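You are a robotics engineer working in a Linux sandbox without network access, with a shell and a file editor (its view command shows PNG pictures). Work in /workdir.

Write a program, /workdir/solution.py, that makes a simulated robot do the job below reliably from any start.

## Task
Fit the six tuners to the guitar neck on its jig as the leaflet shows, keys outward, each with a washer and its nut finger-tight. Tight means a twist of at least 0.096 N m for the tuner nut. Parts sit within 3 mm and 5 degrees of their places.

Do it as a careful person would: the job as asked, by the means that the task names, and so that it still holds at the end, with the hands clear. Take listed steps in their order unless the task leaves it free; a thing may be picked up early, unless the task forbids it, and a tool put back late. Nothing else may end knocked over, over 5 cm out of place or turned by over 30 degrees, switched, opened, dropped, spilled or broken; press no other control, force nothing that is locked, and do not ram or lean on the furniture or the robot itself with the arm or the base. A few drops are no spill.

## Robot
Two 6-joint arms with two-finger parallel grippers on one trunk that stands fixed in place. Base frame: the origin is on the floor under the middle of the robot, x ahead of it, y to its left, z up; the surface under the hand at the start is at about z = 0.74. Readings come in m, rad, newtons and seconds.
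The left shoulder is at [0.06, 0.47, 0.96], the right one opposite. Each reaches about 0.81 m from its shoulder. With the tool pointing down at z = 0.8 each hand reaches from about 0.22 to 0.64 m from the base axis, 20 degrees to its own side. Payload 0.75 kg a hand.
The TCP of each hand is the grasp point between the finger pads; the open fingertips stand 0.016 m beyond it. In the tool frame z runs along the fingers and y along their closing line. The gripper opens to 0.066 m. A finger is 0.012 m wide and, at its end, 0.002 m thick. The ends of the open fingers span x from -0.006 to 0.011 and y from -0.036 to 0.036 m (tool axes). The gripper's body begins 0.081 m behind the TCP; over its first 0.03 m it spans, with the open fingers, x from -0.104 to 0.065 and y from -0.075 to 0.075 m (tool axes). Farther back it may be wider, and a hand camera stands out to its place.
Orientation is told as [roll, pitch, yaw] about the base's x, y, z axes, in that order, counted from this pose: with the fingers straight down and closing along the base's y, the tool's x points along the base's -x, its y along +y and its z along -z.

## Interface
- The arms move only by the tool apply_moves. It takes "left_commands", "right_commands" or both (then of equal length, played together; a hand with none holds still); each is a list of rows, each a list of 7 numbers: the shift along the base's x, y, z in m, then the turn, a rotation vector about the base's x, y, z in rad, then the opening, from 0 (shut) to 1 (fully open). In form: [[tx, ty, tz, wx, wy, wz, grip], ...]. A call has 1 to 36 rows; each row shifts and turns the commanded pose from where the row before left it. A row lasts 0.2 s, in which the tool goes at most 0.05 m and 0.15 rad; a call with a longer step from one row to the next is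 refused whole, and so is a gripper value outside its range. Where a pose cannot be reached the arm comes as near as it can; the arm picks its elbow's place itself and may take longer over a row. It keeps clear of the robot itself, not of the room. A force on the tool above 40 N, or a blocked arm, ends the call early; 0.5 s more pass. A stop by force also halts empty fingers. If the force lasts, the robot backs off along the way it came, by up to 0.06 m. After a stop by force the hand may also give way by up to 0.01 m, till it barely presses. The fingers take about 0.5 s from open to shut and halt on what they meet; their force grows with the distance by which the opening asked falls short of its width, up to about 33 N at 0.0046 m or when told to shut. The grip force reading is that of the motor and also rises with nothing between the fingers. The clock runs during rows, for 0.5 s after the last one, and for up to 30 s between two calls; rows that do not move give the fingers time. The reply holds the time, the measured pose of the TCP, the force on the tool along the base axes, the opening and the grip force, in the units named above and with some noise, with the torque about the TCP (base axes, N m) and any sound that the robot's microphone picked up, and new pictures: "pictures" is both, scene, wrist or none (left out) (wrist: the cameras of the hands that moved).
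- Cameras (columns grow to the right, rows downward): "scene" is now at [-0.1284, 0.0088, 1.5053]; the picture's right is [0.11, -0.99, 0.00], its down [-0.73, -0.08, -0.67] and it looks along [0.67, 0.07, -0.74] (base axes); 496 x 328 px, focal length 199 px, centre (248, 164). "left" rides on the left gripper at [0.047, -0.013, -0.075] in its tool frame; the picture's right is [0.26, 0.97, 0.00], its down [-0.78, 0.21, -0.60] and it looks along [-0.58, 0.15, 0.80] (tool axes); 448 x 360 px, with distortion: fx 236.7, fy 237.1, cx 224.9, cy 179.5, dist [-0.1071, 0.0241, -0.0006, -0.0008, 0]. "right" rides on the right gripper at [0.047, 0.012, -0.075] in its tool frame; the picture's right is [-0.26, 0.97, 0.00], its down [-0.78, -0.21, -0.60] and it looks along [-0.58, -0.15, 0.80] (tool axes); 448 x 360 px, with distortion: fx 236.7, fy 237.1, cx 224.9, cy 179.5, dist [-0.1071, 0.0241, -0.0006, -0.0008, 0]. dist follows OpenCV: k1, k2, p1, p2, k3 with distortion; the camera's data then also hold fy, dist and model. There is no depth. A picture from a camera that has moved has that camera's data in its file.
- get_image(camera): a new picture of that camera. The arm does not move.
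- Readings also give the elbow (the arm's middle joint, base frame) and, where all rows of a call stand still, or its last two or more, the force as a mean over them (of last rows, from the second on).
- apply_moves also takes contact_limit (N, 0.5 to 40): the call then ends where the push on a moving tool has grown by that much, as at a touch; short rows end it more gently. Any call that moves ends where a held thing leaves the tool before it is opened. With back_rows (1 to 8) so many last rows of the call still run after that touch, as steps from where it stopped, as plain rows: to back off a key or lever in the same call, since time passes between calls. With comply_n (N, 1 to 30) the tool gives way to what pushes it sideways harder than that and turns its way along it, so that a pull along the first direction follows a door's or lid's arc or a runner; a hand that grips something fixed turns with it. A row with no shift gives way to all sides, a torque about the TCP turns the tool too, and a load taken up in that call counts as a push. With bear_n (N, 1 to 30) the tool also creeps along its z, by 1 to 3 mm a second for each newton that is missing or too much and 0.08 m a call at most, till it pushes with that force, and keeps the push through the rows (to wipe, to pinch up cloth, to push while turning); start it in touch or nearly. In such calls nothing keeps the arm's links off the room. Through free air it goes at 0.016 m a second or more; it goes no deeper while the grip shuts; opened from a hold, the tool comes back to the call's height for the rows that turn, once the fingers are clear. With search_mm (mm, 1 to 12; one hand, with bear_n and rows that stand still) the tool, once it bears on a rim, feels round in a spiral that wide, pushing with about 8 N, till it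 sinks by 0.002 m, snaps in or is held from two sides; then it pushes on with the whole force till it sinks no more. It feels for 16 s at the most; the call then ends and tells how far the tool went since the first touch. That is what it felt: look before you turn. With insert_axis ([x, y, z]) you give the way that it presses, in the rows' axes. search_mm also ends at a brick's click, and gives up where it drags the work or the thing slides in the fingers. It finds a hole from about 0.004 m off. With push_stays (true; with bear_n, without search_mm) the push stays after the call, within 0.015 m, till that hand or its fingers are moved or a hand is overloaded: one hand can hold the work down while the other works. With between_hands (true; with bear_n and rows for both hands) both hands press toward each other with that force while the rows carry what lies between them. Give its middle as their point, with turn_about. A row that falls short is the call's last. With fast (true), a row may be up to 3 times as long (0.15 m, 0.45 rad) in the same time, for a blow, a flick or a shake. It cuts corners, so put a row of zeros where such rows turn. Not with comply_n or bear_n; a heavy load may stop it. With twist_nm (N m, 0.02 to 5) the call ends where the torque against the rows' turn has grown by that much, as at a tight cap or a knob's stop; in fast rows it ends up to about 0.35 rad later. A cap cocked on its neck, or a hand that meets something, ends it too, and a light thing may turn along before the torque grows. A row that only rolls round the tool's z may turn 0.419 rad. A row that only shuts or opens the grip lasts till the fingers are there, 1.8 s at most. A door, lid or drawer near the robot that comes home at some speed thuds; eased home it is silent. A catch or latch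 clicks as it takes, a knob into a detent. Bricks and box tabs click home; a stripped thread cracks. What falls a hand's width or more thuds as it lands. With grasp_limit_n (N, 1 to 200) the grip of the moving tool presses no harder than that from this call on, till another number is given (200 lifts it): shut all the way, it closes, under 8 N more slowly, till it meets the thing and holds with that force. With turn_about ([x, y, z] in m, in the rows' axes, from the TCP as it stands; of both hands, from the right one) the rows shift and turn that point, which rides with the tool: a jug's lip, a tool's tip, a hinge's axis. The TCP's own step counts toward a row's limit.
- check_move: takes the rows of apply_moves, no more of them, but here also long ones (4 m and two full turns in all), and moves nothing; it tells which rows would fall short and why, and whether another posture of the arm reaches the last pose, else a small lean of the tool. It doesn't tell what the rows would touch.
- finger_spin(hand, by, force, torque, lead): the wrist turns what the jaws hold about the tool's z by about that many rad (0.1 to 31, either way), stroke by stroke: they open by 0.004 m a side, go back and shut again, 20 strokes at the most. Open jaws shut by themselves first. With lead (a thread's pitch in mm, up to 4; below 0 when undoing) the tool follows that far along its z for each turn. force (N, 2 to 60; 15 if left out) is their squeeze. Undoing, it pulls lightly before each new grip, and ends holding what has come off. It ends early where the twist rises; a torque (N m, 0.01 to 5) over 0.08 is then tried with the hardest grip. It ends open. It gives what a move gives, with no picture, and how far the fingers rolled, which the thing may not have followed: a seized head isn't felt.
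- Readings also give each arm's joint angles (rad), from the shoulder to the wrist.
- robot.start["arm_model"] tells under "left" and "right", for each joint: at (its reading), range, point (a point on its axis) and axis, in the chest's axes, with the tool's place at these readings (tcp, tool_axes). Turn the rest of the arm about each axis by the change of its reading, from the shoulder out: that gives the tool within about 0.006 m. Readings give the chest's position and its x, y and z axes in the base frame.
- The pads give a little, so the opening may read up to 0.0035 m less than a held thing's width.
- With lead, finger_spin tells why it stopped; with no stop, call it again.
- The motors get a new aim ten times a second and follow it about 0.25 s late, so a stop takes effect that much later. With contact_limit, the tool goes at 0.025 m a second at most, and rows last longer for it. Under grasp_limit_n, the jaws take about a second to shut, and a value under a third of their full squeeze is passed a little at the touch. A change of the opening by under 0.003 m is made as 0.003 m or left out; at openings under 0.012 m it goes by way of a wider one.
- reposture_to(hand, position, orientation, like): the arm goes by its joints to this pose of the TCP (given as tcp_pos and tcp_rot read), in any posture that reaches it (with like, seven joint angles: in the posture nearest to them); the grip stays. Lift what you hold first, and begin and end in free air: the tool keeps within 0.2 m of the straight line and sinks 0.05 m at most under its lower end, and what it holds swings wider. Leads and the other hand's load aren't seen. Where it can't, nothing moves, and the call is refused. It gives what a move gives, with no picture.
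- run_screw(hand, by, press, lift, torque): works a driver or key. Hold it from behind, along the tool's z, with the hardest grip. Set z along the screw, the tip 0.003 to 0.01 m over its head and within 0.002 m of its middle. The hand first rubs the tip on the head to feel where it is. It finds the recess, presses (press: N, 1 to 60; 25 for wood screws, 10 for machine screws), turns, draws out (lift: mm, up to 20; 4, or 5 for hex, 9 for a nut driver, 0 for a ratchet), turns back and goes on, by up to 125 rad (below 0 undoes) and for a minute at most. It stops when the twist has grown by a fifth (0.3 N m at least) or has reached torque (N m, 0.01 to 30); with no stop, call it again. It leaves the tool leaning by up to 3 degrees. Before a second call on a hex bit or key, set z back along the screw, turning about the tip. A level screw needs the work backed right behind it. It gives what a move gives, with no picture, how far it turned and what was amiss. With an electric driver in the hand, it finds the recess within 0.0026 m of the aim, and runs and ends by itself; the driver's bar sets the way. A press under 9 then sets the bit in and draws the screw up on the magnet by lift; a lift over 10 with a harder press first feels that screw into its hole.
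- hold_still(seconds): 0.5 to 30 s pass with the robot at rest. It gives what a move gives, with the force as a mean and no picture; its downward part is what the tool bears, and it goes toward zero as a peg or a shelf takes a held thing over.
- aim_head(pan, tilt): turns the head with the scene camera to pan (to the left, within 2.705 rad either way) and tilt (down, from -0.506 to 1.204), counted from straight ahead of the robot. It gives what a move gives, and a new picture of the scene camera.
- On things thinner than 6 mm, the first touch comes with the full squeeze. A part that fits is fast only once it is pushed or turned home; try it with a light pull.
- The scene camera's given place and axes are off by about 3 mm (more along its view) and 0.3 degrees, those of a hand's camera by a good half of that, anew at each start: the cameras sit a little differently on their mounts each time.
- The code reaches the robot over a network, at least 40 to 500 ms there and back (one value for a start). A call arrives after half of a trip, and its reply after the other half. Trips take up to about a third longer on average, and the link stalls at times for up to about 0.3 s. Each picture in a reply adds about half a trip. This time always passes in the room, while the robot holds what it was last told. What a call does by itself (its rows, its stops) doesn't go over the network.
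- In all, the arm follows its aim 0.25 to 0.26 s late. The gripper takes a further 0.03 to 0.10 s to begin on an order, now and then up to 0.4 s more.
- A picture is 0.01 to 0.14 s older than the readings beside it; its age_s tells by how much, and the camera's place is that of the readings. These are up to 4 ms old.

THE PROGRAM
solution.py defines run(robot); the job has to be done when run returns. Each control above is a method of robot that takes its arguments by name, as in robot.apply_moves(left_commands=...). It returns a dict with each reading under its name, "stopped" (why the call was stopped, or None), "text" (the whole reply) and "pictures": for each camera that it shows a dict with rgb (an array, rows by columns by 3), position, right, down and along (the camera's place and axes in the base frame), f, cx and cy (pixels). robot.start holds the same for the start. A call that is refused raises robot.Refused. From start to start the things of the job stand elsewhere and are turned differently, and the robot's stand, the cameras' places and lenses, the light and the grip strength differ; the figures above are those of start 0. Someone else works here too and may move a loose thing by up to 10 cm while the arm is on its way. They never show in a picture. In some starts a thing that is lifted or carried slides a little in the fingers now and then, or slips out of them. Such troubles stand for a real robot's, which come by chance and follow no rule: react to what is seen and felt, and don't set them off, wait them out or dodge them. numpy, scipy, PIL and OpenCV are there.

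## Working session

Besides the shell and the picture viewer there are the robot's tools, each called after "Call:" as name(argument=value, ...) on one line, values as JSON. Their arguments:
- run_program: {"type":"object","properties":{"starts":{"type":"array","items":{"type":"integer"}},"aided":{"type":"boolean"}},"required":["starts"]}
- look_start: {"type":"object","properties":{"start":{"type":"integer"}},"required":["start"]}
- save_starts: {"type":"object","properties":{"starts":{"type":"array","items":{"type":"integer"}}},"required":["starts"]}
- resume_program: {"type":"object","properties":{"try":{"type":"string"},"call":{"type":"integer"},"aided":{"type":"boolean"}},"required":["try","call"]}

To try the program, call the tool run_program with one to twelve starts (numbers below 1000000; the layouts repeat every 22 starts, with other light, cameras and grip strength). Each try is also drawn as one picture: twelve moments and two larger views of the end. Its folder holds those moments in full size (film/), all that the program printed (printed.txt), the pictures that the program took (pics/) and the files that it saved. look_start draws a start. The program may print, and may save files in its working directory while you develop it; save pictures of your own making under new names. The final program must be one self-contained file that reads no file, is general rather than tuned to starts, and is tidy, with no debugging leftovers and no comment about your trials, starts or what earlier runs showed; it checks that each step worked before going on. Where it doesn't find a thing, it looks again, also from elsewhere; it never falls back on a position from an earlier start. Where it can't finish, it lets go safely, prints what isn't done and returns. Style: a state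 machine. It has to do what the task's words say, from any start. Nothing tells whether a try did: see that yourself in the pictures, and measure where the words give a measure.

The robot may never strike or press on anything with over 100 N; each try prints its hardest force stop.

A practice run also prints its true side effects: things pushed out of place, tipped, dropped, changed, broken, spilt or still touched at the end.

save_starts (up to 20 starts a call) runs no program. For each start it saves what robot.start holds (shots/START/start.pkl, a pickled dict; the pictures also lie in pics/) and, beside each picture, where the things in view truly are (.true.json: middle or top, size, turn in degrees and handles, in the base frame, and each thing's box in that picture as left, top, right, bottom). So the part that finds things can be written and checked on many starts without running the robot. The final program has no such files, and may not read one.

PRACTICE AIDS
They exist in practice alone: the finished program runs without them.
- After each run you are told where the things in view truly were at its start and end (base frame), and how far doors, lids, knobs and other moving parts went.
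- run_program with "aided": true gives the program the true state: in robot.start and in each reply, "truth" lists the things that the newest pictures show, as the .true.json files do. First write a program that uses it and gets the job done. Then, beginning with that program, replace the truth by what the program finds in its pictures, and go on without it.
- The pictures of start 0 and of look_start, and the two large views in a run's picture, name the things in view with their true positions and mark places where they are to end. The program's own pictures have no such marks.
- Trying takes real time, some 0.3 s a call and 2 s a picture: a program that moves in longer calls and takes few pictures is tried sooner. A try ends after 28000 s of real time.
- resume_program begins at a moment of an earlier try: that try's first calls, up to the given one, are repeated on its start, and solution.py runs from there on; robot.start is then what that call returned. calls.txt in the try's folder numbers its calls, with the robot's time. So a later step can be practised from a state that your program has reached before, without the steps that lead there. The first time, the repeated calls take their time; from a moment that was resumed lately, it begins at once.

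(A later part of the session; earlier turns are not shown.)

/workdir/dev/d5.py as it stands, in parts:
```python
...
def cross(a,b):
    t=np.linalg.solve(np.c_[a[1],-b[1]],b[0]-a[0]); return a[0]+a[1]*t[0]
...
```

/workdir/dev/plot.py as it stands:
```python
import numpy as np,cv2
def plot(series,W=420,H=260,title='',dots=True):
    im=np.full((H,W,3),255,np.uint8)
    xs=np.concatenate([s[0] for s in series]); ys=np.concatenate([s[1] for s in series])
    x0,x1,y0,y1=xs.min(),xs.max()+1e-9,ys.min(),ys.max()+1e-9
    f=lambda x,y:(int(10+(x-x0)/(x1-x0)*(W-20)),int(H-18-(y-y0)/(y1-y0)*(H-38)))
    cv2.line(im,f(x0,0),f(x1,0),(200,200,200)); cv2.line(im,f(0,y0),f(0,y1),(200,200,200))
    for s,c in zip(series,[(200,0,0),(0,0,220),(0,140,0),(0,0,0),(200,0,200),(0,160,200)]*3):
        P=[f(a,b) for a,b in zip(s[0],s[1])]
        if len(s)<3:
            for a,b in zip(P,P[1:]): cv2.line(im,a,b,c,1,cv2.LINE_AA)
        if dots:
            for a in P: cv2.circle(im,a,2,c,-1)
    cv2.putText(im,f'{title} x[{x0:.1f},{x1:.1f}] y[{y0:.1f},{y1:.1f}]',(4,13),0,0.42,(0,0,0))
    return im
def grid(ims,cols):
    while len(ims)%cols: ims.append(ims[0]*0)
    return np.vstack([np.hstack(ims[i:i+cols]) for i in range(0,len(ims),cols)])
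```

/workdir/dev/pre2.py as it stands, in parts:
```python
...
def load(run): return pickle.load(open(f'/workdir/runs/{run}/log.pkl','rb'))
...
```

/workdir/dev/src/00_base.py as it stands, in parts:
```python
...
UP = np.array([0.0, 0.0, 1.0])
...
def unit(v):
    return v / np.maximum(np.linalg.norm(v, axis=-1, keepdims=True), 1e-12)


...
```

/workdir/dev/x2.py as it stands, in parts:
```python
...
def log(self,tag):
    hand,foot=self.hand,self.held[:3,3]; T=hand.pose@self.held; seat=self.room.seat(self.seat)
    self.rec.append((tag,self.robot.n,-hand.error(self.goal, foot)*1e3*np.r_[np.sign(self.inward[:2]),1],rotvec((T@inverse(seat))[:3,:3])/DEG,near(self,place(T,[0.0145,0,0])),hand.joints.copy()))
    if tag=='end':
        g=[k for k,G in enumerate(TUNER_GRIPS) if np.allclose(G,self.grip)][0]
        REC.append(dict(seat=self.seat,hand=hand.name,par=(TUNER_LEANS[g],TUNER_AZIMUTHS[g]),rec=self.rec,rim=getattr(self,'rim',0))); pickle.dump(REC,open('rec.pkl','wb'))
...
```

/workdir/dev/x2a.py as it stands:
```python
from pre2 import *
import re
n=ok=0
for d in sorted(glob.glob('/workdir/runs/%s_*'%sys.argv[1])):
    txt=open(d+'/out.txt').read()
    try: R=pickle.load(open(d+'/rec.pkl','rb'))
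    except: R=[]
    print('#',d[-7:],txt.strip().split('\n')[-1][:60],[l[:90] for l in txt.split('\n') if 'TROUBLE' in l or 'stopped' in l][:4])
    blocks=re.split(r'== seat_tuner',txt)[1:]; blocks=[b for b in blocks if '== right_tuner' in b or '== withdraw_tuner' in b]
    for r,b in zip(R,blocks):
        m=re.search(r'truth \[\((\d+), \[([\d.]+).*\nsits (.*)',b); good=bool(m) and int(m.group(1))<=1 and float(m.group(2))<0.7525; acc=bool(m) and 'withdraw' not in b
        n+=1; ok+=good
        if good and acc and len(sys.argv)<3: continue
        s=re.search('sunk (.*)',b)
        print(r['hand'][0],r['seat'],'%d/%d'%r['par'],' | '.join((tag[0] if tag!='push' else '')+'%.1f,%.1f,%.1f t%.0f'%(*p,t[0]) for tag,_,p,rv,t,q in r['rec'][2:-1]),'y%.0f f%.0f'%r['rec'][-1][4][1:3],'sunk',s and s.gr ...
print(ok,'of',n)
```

```bash
cd /workdir/dev; python3 x2a.py 051
```

```text
# _start0 == find_neck [514] (held) []
r 0 30/240 p-6.6,-5.8,3.2 t8 | -5.4,-3.6,0.4 t8 | -3.0,-1.6,0.1 t8 | -2.0,1.5,-0.2 t9 | 0.4,2.2,-0.2 t11 | 1.0,3.8,0.5 t14 | 1.7,4.9,1.8 t17 | 3.1,7.4,2.5 t23 y92 f754 sunk None None XX
r 2 22/240 p-6.5,-4.9,4.6 t7 | -4.1,-2.6,2.1 t7 | -0.7,0.5,-1.1 t7 | -0.1,1.9,-0.2 t10 | 0.6,3.1,0.6 t13 | 1.2,4.5,1.6 t16 | 1.3,4.8,1.8 t16 | p1.6,5.2,2.2 t17 | w2.2,6.6,2.8 t20 | u2.6,8.1,2.8 t15 y87 f760 sunk -2.9 None XX
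r 4 22/260 p-6.6,-5.7,5.5 t16 | -4.7,-3.5,2.9 t16 | -1.5,0.1,-1.6 t16 | -3.9,7.4,-2.2 t17 | -2.3,6.5,-1.7 t17 | -1.1,13.6,-1.7 t17 y84 f756 sunk None None XX
r 4 22/190 p-7.3,-5.3,5.0 t8 | -5.5,-3.3,3.7 t8 | -1.4,-0.9,-0.0 t8 | 0.2,2.0,-1.4 t8 | 0.2,2.6,0.3 t9 | p3.6,3.6,1.1 t11 | w4.7,3.7,1.0 t10 | u6.7,5.7,-0.6 t4 y89 f757 sunk 0.6 None XX
r 4 22/230 p-6.7,-4.9,4.5 t8 | -3.3,-4.4,2.2 t8 | -0.8,-1.4,-0.3 t8 | -0.4,1.5,-1.5 t9 | -0.3,2.0,-1.0 t10 | p0.0,2.1,-0.7 t11 | w1.1,3.0,-0.2 t15 | u1.5,3.5,-1.1 t8 y91 f757 sunk 0.1 None XX
r 5 -12/230 p-6.2,-2.0,4.0 t7 | -4.1,-1.4,3.3 t6 | -0.6,1.3,-0.1 t6 | 1.4,1.6,-1.0 t6 | 2.1,2.0,-0.6 t7 | p2.7,2.3,0.9 t7 | w3.1,2.8,1.2 t8 | u4.3,5.0,0.2 t2 y-90 f756 sunk -0.9 None XX
# start10 == find_neck [261] (held) []
# start11 == find_neck [516] (held) []
r 2 -12/100 p-7.8,-8.5,7.9 t6 | -6.4,-6.3,5.2 t5 | -3.1,-1.6,-1.5 t5 | -3.2,-1.1,-0.8 t7 | -0.3,-0.9,-1.5 t7 | -0.0,-0.7,-0.5 t7 | p0.0,0.5,0.0 t7 | w0.9,2.6,-0.0 t7 | u0.6,4.1,-1.2 t3 y87 f755 sunk -0.3 None XX
r 2 12/260 p-5.2,-7.0,4.2 t7 | -3.6,-5.2,2.0 t7 | -1.4,-1.7,-1.3 t7 | -1.1,-0.1,-1.6 t7 | 1.0,0.2,-1.9 t8 | 1.1,-0.0,-1.5 t8 | p1.1,0.2,-1.4 t8 | w1.8,1.3,-0.2 t8 | u2.7,3.0,-1.9 t1 y90 f757 sunk 0.3 None XX
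r 4 0/130 p-7.8,-7.8,5.7 t10 | -5.2,-5.7,3.1 t9 | -2.1,-3.0,-0.5 t9 | -1.4,-2.9,-0.7 t10 | 1.2,-2.4,-0.8 t10 | 1.3,-2.5,-0.7 t10 | p1.2,-2.2,-0.6 t10 | w1.2,-2.3,-0.3 t10 | u1.2,-2.3,-1.5 t6 y89 f753 sunk 0.8 None XX
r 4 0/100 p-6.1,-6.3,3.3 t6 | -3.5,-3.5,-1.0 t6 | -1.7,-1.6,-1.9 t6 | -1.1,-1.0,-2.2 t8 | -0.2,-0.6,-1.8 t8 | p-0.1,-0.7,-1.6 t8 | w0.0,-0.5,-1.0 t9 | u0.2,0.1,-2.0 t3 y88 f755 sunk 0.1 None XX
r 4 12/260 p-4.5,-6.0,3.5 t6 | -2.5,-3.3,0.8 t6 | 0.5,-0.0,-2.0 t6 | 1.5,-0.0,-1.0 t7 | 1.8,1.0,-0.7 t9 | p2.1,1.2,-0.3 t11 | w2.1,1.8,0.1 t12 | u4.0,3.8,-0.5 t7 y91 f758 sunk -0.6 None XX
r 4 -24/110 p-8.5,-9.0,8.4 t11 | -6.9,-6.2,5.8 t11 | -4.6,-1.9,0.0 t11 | -6.8,3.0,0.4 t11 | -2.3,1.4,0.1 t11 | -4.4,4.9,0.7 t11 | 0.1,3.5,0.2 t11 | -3.0,7.0,1.1 t11 | 0.1,6.4,0.8 t11 | -3.3,10.9,1.5 t11 | 0.6,10.5,1.4 t11 y91 f755 sunk None None XX
r 5 38/80 p-6.1,-6.9,4.7 t9 | -3.2,-5.5,1.3 t9 | -0.9,-3.5,-2.7 t9 | -0.7,-2.9,-2.6 t9 | -0.8,-3.2,-3.0 t9 | p1.0,-2.6,-3.0 t9 | w1.1,-2.8,-3.2 t8 | u2.4,-2.7,-3.4 t1 y-89 f756 sunk 0.7 None XX
# start13 == find_neck [372] (held) []
r 2 38/240 p-6.9,-5.7,0.9 t6 | -4.7,-5.0,-0.3 t6 | -3.8,-3.3,-0.5 t7 | -6.8,1.6,-0.5 t7 | -1.0,-3.0,-0.5 t7 | -4.0,2.6,-0.8 t6 | -0.8,-0.7,-0.4 t7 | -1.6,4.1,-1.5 t6 | -0.8,3.8,-1.4 t7 | p-0.6,4.4,-1.0 t7 | w-0.3,5.1,-0.2 t7 | u-0.8,6.1,-0.4 t2 y86 f756 sunk -0.1 None XX
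l 1 -24/190 p-7.8,-6.6,5.2 t6 | -6.6,-5.4,3.9 t6 | -5.1,-4.9,4.2 t6 | 1.6,-10.2,3.5 t6 | 0.2,-6.2,2.5 t6 | 0.9,-5.7,2.5 t6 | p1.2,-5.6,2.1 t6 | w1.1,-4.2,1.8 t6 | u1.1,-3.7,2.8 t5 y-90 f755 sunk 0.7 None XX
# start19 == finish [521] ['!! TROUBLE Trouble no tuner can be reached [505]', '!! TROUBLE Trouble no tuner can be reached [509]', '!! TROUBLE Trouble no tuner can be reached [513]', '!! TROUBLE Trouble no tuner can be reached [517]']
l 0 12/170 p-7.7,-8.4,7.5 t5 | -5.1,-5.2,2.8 t4 | -1.7,-2.0,-2.0 t5 | 1.2,-2.1,-4.1 t6 | 1.8,-1.7,-3.9 t7 | p2.2,-1.5,-3.9 t9 | w3.4,-1.7,-3.8 t12 | u4.5,-1.1,-5.1 t8 y90 f752 sunk 1.1 None XX
l 0 0/110 p-4.9,-7.2,5.7 t5 | -3.9,-6.2,5.2 t5 | -0.8,-2.7,-0.5 t4 | 1.6,-1.2,-3.5 t5 | 1.7,-0.6,-4.5 t5 | p1.7,-0.7,-4.5 t5 | w1.8,-0.1,-3.9 t8 | u2.2,0.6,-5.0 t3 y90 f752 sunk 1.5 None XX
l 0 12/170 p-6.8,-9.1,5.0 t6 | -4.6,-6.2,1.8 t6 | -1.3,-3.1,-1.5 t6 | 1.3,-2.0,-2.3 t7 | 1.8,-1.2,-2.0 t8 | p2.1,-1.1,-1.6 t9 | w3.3,-1.2,-1.5 t12 | u4.6,-0.7,-2.8 t8 y90 f754 sunk 0.7 None XX
r 0 30/260 p-6.0,-7.6,4.5 t8 | -4.1,-5.0,0.4 t8 | -3.1,-3.5,0.0 t8 | -6.7,0.5,0.2 t8 | -1.2,-0.6,-0.8 t8 | -0.8,0.4,-0.1 t8 | p-0.9,0.3,0.0 t9 | w-0.7,0.9,0.6 t10 | u-0.5,2.1,-0.6 t5 y90 f758 sunk 0.6 None XX
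r 1 -24/230 p-6.1,-6.8,3.4 t10 | -5.2,-3.6,0.8 t10 | -3.5,-0.7,-0.8 t10 | -4.8,2.3,-0.4 t11 | 1.4,1.0,-1.6 t11 | 1.3,2.3,-1.9 t11 | p2.3,3.0,-1.0 t14 | w3.2,4.1,-0.6 t17 | u4.2,4.8,-1.3 t12 y-88 f753 sunk 0.5 None XX
r 1 -24/260 p-3.6,-7.3,4.2 t8 | -2.5,-4.7,0.6 t8 | -1.0,-1.4,-0.3 t8 | -0.6,1.5,-1.0 t8 | -0.2,3.5,-2.1 t9 | -0.0,5.6,-1.5 t13 | 0.8,7.2,-0.6 t18 y-88 f749 sunk None None XX
l 1 -24/210 p-7.2,-7.1,6.1 t8 | -4.8,-4.8,4.2 t8 | -0.2,-2.4,1.6 t8 | 6.3,-3.1,1.4 t8 | 4.9,2.9,1.3 t8 | 12.7,-1.3,1.4 t8 y-92 f752 sunk None None XX
r 3 12/100 p-5.1,-7.3,3.5 t5 | -3.5,-5.4,0.2 t5 | -2.1,-3.4,0.0 t6 | -1.7,-0.7,-1.2 t5 | -1.2,-0.0,-2.5 t6 | p-1.1,0.4,-1.9 t7 | w-1.3,1.6,-1.8 t10 | u-1.2,1.8,-2.0 t5 y-92 f755 sunk 0.7 None XX
# _start2 KeyboardInterrupt: cap []
l 1 -24/230 p-8.0,-6.8,5.8 t5 | -5.7,-5.0,3.7 t5 | -0.5,-2.1,-1.5 t5 | 0.3,-2.3,-3.0 t6 | 0.3,-1.9,-3.0 t6 | p0.4,-1.9,-2.9 t6 | w0.4,-2.1,-2.6 t7 | u0.5,-2.0,-4.4 t1 y-90 f752 sunk 1.4 None XX
l 1 -24/230 p-7.7,-8.6,6.8 t6 | -6.1,-6.1,6.8 t5 | -2.7,-3.3,2.9 t5 | 2.6,-3.5,1.0 t5 | 2.2,1.7,0.8 t5 | 2.9,2.0,0.8 t6 | p4.3,2.3,1.0 t5 | w5.5,3.5,0.9 t5 | u6.7,4.2,-0.2 t2 y-90 f756 sunk 1.2 None XX
l 1 -24/200 p-6.9,-5.2,4.5 t8 | -5.7,-3.7,3.7 t8 | -3.8,-1.9,3.6 t8 | -3.1,-2.0,3.3 t8 | -2.6,2.6,3.5 t8 | -2.8,2.9,3.2 t8 | p0.3,4.4,3.2 t8 | w1.5,5.0,3.4 t8 | u2.7,6.4,3.0 t6 y-90 f759 sunk 0.5 None XX
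l 1 -24/170 p-6.9,-5.7,5.1 t5 | -4.9,-4.3,1.8 t5 | -4.9,-4.6,1.6 t6 | -4.8,-4.9,1.6 t6 | -4.7,-4.9,1.5 t6 | -4.3,-5.0,1.4 t6 | -4.2,-5.0,1.4 t6 | -3.3,-4.8,1.3 t6 | -3.3,-4.7,1.3 t6 | -2.5,-5.0,1.3 t6 | -2.4,-4.8,1.3 t6 | -1.1,-5.3,1.4 t6 | -0.9,-5.3,1.3 t6 | p-1.0,-5.4,1.4 t6 | w1.1,-4.7,0.3 t7 | u1.0,-4.6,1.5 t3 y-92 f758 sunk 0.1 None XX
l 1 -24/200 p-6.0,-6.4,5.3 t7 | -5.4,-4.5,4.5 t6 | -3.4,-2.5,2.6 t6 | -2.9,-2.8,1.9 t7 | -2.2,-0.4,2.3 t6 | -3.0,-0.7,2.0 t7 | p-2.6,-0.9,1.9 t7 | w-1.4,-1.7,1.6 t8 | u-1.4,-1.2,1.8 t0 y-88 f756 sunk 0.5 None XX
l 1 -24/230 p-6.5,-4.4,3.4 t5 | -4.8,-2.5,1.0 t5 | -1.8,-2.0,-0.1 t6 | 0.3,-2.1,-1.3 t6 | 0.5,-1.6,-1.4 t6 | p0.5,-1.7,-1.2 t7 | w0.5,-1.4,0.8 t7 | u0.5,-2.0,-2.3 t1 y-89 f752 sunk 1.0 None XX
l 1 -24/170 p-6.8,-6.3,6.7 t5 | -4.6,-4.7,3.6 t5 | -3.7,-3.8,2.4 t5 | -3.5,-3.8,2.3 t5 | -3.2,-3.6,2.2 t5 | -2.8,-3.8,2.1 t5 | -2.3,-3.5,2.1 t6 | 0.3,-3.6,1.0 t6 | 0.0,-3.1,0.6 t6 | p-0.1,-2.8,0.5 t6 | w-0.3,-2.5,0.1 t7 | u-0.8,-1.8,2.2 t5 y-88 f758 sunk 0.1 None XX
r 2 38/250 p-5.7,-6.4,-2.1 t4 | -4.0,-5.2,-2.2 t4 | -2.6,-2.7,-2.9 t4 | -2.5,-1.2,-3.2 t4 | -0.5,-1.5,-3.5 t4 | 0.1,-0.8,-3.2 t4 | p0.3,0.8,-2.7 t4 | w0.5,2.2,-2.6 t4 | u-0.2,3.4,-3.8 t5 y88 f754 sunk 0.6 None XX
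r 2 38/220 p-5.2,-7.7,2.6 t6 | -5.8,-4.2,-1.2 t6 | -3.0,-3.1,-3.1 t7 | -2.3,-3.0,-2.8 t7 | 1.4,-2.9,-2.7 t7 | 1.3,-2.6,-3.4 t8 | p1.6,-2.3,-2.7 t9 | w2.3,-1.7,-1.3 t9 | u2.3,0.5,-2.9 t1 y90 f758 sunk 0.1 None XX
l 2 -12/260 p-6.6,-5.8,3.7 t6 | -3.9,-3.3,0.6 t6 | -2.4,-1.5,-0.9 t6 | 3.2,-4.8,-1.1 t7 | 1.8,0.1,-0.5 t6 | 7.3,-2.1,-0.7 t7 | 5.6,3.6,-0.7 t6 y88 f756 sunk None None XX
l 2 -12/230 p-5.2,-5.0,2.0 t5 | -4.0,-3.0,1.2 t5 | -2.4,0.5,-0.6 t5 | -2.2,0.9,-0.5 t6 | -2.2,1.5,0.1 t7 | p-2.2,1.3,0.2 t7 | w-2.4,1.5,0.6 t7 | u-2.3,1.4,-1.2 t2 y90 f754 sunk 0.6 None XX
l 2 12/110 p-7.7,-7.4,4.4 t8 | -5.6,-5.2,2.0 t8 | -3.7,-2.9,0.4 t8 | -0.7,-2.2,-0.7 t8 | -0.5,-1.0,-0.5 t9 | p-0.3,-0.0,0.0 t11 | w-0.2,0.6,0.4 t12 | u0.4,0.9,-0.1 t7 y90 f756 sunk -0.3 None XX
31 of 66
```

```bash
cd /workdir/dev; cat > x2b.py <<'E'
from pre2 import *
for d in sorted(glob.glob('/workdir/runs/%s_*'%sys.argv[1])):
    if d[-2:] not in sys.argv[2].split(','): continue
    R=pickle.load(open(d+'/rec.pkl','rb')); L=pickle.load(open(d+'/log.pkl','rb')); print('#',d[-7:])
    for r in R[:5]:
        h=r['hand']; sh=np.array([0.06,0.47 if h=='left' else -0.47,0]); out=[]
        for tag,n,p,rv,t,q in r['rec'][:10]:
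            o=L[n][2]; i=unit((sh-o[h+'_tcp_pos'])*[1,1,0]); A=np.array([i,np.cross(UP,i),UP]); F=A@o[h+'_ft_force']
            out.append('%s r%.1f z%.1f F%.0f,%.0f t%.0f'%(tag[:2],(p[0]+p[1])/2**.5,p[2],F[0],F[2],t[0]))
        print(h[0],r['par'][0],' | '.join(out))
E
python3 x2b.py 051 t0,10,11,19
```

```text
# _start0
r 30 st r-13.2 z8.1 F-17,-6 t8 | pr r-11.3 z5.6 F-18,-6 t8 | pr r-8.7 z3.2 F-18,-7 t8 | pu r-6.3 z0.4 F-17,-6 t8 | pu r-3.2 z0.1 F-16,-4 t8 | pu r-0.3 z-0.2 F-17,-6 t9 | pu r1.8 z-0.2 F-17,-8 t11 | pu r3.4 z0.5 F-14,-6 t14 | pu r4.7 z1.8 F-17,-6 t17 | pu r7.4 z2.5 F-9,-5 t23
r 30 st r-12.4 z8.0 F-7,-2 t6 | pr r-10.8 z6.2 F-12,-3 t6 | pr r-9.8 z5.0 F-12,-2 t6 | pu r-7.5 z0.5 F-16,-3 t6 | pu r-6.5 z0.8 F-15,-1 t6 | pu r-5.2 z0.6 F-11,-1 t6 | pu r-5.8 z0.3 F-14,-2 t6 | pu r-3.7 z0.5 F-3,1 t6 | pu r-3.0 z0.3 F-13,-2 t6 | pu r-0.1 z0.1 F-4,-0 t6
r 22 st r-12.6 z8.5 F5,-5 t7 | pr r-10.2 z5.8 F-18,-6 t7 | pr r-8.1 z4.6 F-17,-6 t7 | pu r-4.7 z2.1 F-17,-6 t7 | pu r-0.1 z-1.1 F-16,-6 t7 | pu r1.3 z-0.2 F-19,-6 t10 | pu r2.6 z0.6 F-16,-6 t13 | pu r4.1 z1.6 F-7,-4 t16 | pu r4.3 z1.8 F-18,-6 t16 | pr r4.8 z2.2 F-16,-6 t17
r 22 st r-13.8 z8.7 F15,2 t6 | pr r-13.7 z8.5 F-10,-2 t6 | pr r-12.1 z7.3 F-12,-2 t6 | pu r-9.1 z3.8 F-14,-3 t5 | pu r-5.5 z-0.7 F-16,-2 t6 | pu r-4.5 z-0.6 F-16,-1 t6 | pu r-3.0 z-0.7 F-15,-2 t6 | pu r-1.9 z-0.7 F-4,-2 t6 | pu r-0.4 z-3.3 F-15,-4 t6 | pu r-0.2 z-3.2 F-14,-2 t7
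r -24 st r-13.3 z9.8 F15,2 t6 | pr r-13.5 z10.1 F-8,-2 t6 | pr r-11.6 z8.1 F-12,-2 t6 | pu r-7.5 z3.2 F-14,-5 t5 | pu r-3.5 z0.0 F-15,-3 t6 | pu r-1.4 z-0.1 F-14,-0 t6 | pu r1.5 z-0.8 F-11,-3 t6 | pu r2.2 z-1.7 F-18,-6 t6 | pu r2.7 z-1.6 F-15,-4 t7 | pr r2.7 z-1.7 F-18,-4 t7
# start10
l 12 st r-13.3 z9.0 F14,1 t5 | pr r-12.8 z7.9 F-8,-2 t5 | pr r-10.5 z5.6 F-10,-2 t5 | pu r-7.7 z3.4 F-12,-4 t5 | pu r-2.8 z-0.2 F-14,-5 t4 | pu r-1.2 z-0.2 F-15,-2 t5 | pu r2.0 z-1.7 F-12,-4 t5 | pu r1.8 z-2.0 F-15,-3 t6 | pr r1.9 z-2.1 F-14,-3 t6 | wi r2.7 z-1.9 F-10,-5 t7
l -24 st r-13.0 z8.6 F11,2 t6 | pr r-13.2 z8.1 F-4,2 t6 | pr r-11.7 z6.1 F-5,0 t6 | pu r-9.7 z6.3 F-3,-2 t6 | pu r-6.6 z4.2 F-8,-2 t6 | pu r-3.1 z-0.1 F-8,5 t6 | pu r-0.6 z-0.9 F-8,-2 t6 | pu r-0.7 z-3.5 F-8,3 t7 | pr r-0.8 z-4.3 F-9,7 t7 | wi r-1.1 z-4.3 F-8,7 t7
r 30 st r-13.5 z9.7 F19,3 t6 | pr r-10.3 z5.9 F-18,-6 t5 | pr r-8.7 z3.7 F-15,-4 t5 | pu r-6.2 z-0.3 F-20,-5 t5 | pu r-4.3 z-0.3 F-18,-3 t5 | pu r-3.6 z-0.0 F-18,-3 t5 | pu r0.6 z-1.3 F-17,-3 t5 | pu r2.3 z-3.0 F-22,-6 t6 | pu r2.5 z-2.5 F-22,-5 t8 | pr r3.4 z-2.3 F-18,-6 t9
r -24 st r-12.4 z9.7 F17,2 t7 | pr r-11.1 z7.4 F-14,-4 t7 | pr r-9.1 z4.8 F-18,-4 t7 | pu r-6.5 z0.9 F-19,-4 t7 | pu r-4.7 z1.1 F-18,-3 t7 | pu r-4.6 z1.2 F-17,-3 t7 | pu r-0.0 z0.8 F-16,-3 t7 | pu r1.2 z-1.4 F-19,-4 t7 | pu r0.8 z-1.5 F-18,-4 t8 | pr r1.1 z-1.5 F-15,-4 t8
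r 22 st r-12.9 z10.1 F18,2 t6 | pr r-11.1 z7.0 F-14,-3 t6 | pr r-10.7 z6.9 F-12,-2 t6 | pu r-6.8 z1.1 F-18,-5 t5 | pu r-3.5 z-0.5 F-16,-2 t6 | pu r-3.0 z-0.1 F-16,-2 t6 | pu r-0.2 z-0.5 F-15,-1 t6 | pu r1.0 z-0.8 F-10,-3 t6 | pu r1.8 z-2.8 F-18,-5 t6 | pr r2.0 z-3.0 F-19,-3 t7
# start11
r 12 st r-13.6 z9.0 F17,1 t5 | pr r-13.5 z8.4 F-11,-0 t5 | pr r-12.3 z6.9 F-14,-2 t5 | pu r-9.9 z4.5 F-17,-2 t5 | pu r-4.4 z-2.1 F-18,-6 t5 | pu r-2.8 z-2.6 F-17,-3 t5 | pu r1.0 z-4.5 F-17,-4 t5 | pu r1.3 z-3.8 F-19,-4 t7 | pr r1.6 z-3.8 F-18,-2 t8 | wi r2.1 z-3.5 F-8,-4 t10
r 12 st r-12.4 z9.4 F15,3 t6 | pr r-11.7 z8.1 F-11,-1 t6 | pr r-9.8 z5.9 F-12,-3 t5 | pu r-7.0 z2.7 F-15,-3 t5 | pu r-3.4 z-1.4 F-16,-4 t5 | pu r-2.7 z-1.1 F-15,-2 t6 | pu r0.9 z-2.8 F-14,-4 t6 | pu r1.3 z-3.0 F-17,-5 t7 | pr r1.3 z-3.0 F-17,-4 t7 | wi r1.8 z-3.1 F-11,-4 t9
r -12 st r-12.8 z9.5 F15,2 t6 | pr r-13.2 z9.6 F-9,-1 t6 | pr r-11.5 z7.9 F-12,-2 t6 | pu r-9.0 z5.2 F-14,-3 t5 | pu r-3.3 z-1.5 F-17,-4 t5 | pu r-3.0 z-0.8 F-16,-2 t7 | pu r-0.9 z-1.5 F-13,-3 t7 | pu r-0.5 z-0.5 F-15,-3 t7 | pr r0.4 z0.0 F-16,-3 t7 | wi r2.5 z-0.0 F1,-1 t7
r 12 st r-12.7 z8.9 F-12,-4 t7 | pr r-11.4 z7.1 F-13,-4 t7 | pr r-8.7 z4.2 F-15,-5 t7 | pu r-6.2 z2.0 F-15,-5 t7 | pu r-2.2 z-1.3 F-15,-5 t7 | pu r-0.8 z-1.6 F-16,-6 t7 | pu r0.8 z-1.9 F-14,-5 t8 | pu r0.8 z-1.5 F-16,-6 t8 | pr r0.9 z-1.4 F-16,-4 t8 | wi r2.2 z-0.2 F-4,-3 t8
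r -12 st r-13.5 z9.6 F17,1 t6 | pr r-13.6 z9.9 F-8,-0 t6 | pr r-12.4 z8.7 F-13,-3 t6 | pu r-8.7 z4.2 F-17,-3 t6 | pu r-4.5 z-1.4 F-17,-4 t6 | pu r-4.4 z-0.9 F-19,-2 t7 | pu r-1.3 z-2.0 F-13,-3 t7 | pu r-1.1 z-1.9 F-20,-3 t8 | pr r-1.3 z-1.8 F-20,-4 t8 | wi r-1.4 z-1.9 F-12,-3 t9
# start19
l 12 st r-12.6 z9.4 F14,2 t5 | pr r-12.3 z8.9 F-10,-1 t5 | pr r-11.3 z7.5 F-11,-2 t5 | pu r-7.3 z2.8 F-14,-4 t4 | pu r-2.7 z-2.0 F-16,-4 t5 | pu r-0.6 z-4.1 F-17,-5 t6 | pu r0.1 z-3.9 F-19,-4 t7 | pr r0.5 z-3.9 F-10,-3 t9 | wi r1.2 z-3.8 F-15,-3 t12 | up r2.4 z-5.1 F11,6 t8Traceback (most recent call last):
  File "/workdir/dev/x2b.py", line 8, in <module>
    o=L[n][2]; i=unit((sh-o[h+'_tcp_pos'])*[1,1,0]); A=np.array([i,np.cross(UP,i),UP]); F=A@o[h+'_ft_force']
                          ~^^^^^^^^^^^^^^
KeyError: 'left_tcp_pos'
```

```bash
cd /workdir/dev; wc -l src/*.py; cat b.sh
```

```text
  164 src/00_base.py
   47 src/05_gripper.py
  237 src/10_hand.py
  188 src/20_view.py
  102 src/30_fingers_plate.py
  119 src/40_tuner.py
   29 src/45_neck.py
   73 src/50_board.py
   43 src/60_room.py
  187 src/70_job.py
  224 src/71_tuners.py
  109 src/72_neck.py
  115 src/74_rings.py
  118 src/76_nuts.py
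    9 src/80_recover.py
    0 src/90_run.py
 1764 total
#!/bin/bash
# ./b.sh [-r run call]... files...
cd /workdir/dev; R="import base64"
while [ "$1" = "-r" ]; do R="$R
"$(python3 -c "
import base64;print('RESUMES.append((%d,base64.b64decode(%r)))'%($3,base64.b64encode(open('/workdir/runs/$2/ck/$3.pkl','rb').read()).decode()))"); shift 3; done
(cat src/*.py devtail.py; echo "$R"; cat "$@") > ../solution.py; python3 -m py_compile ../solution.py
```

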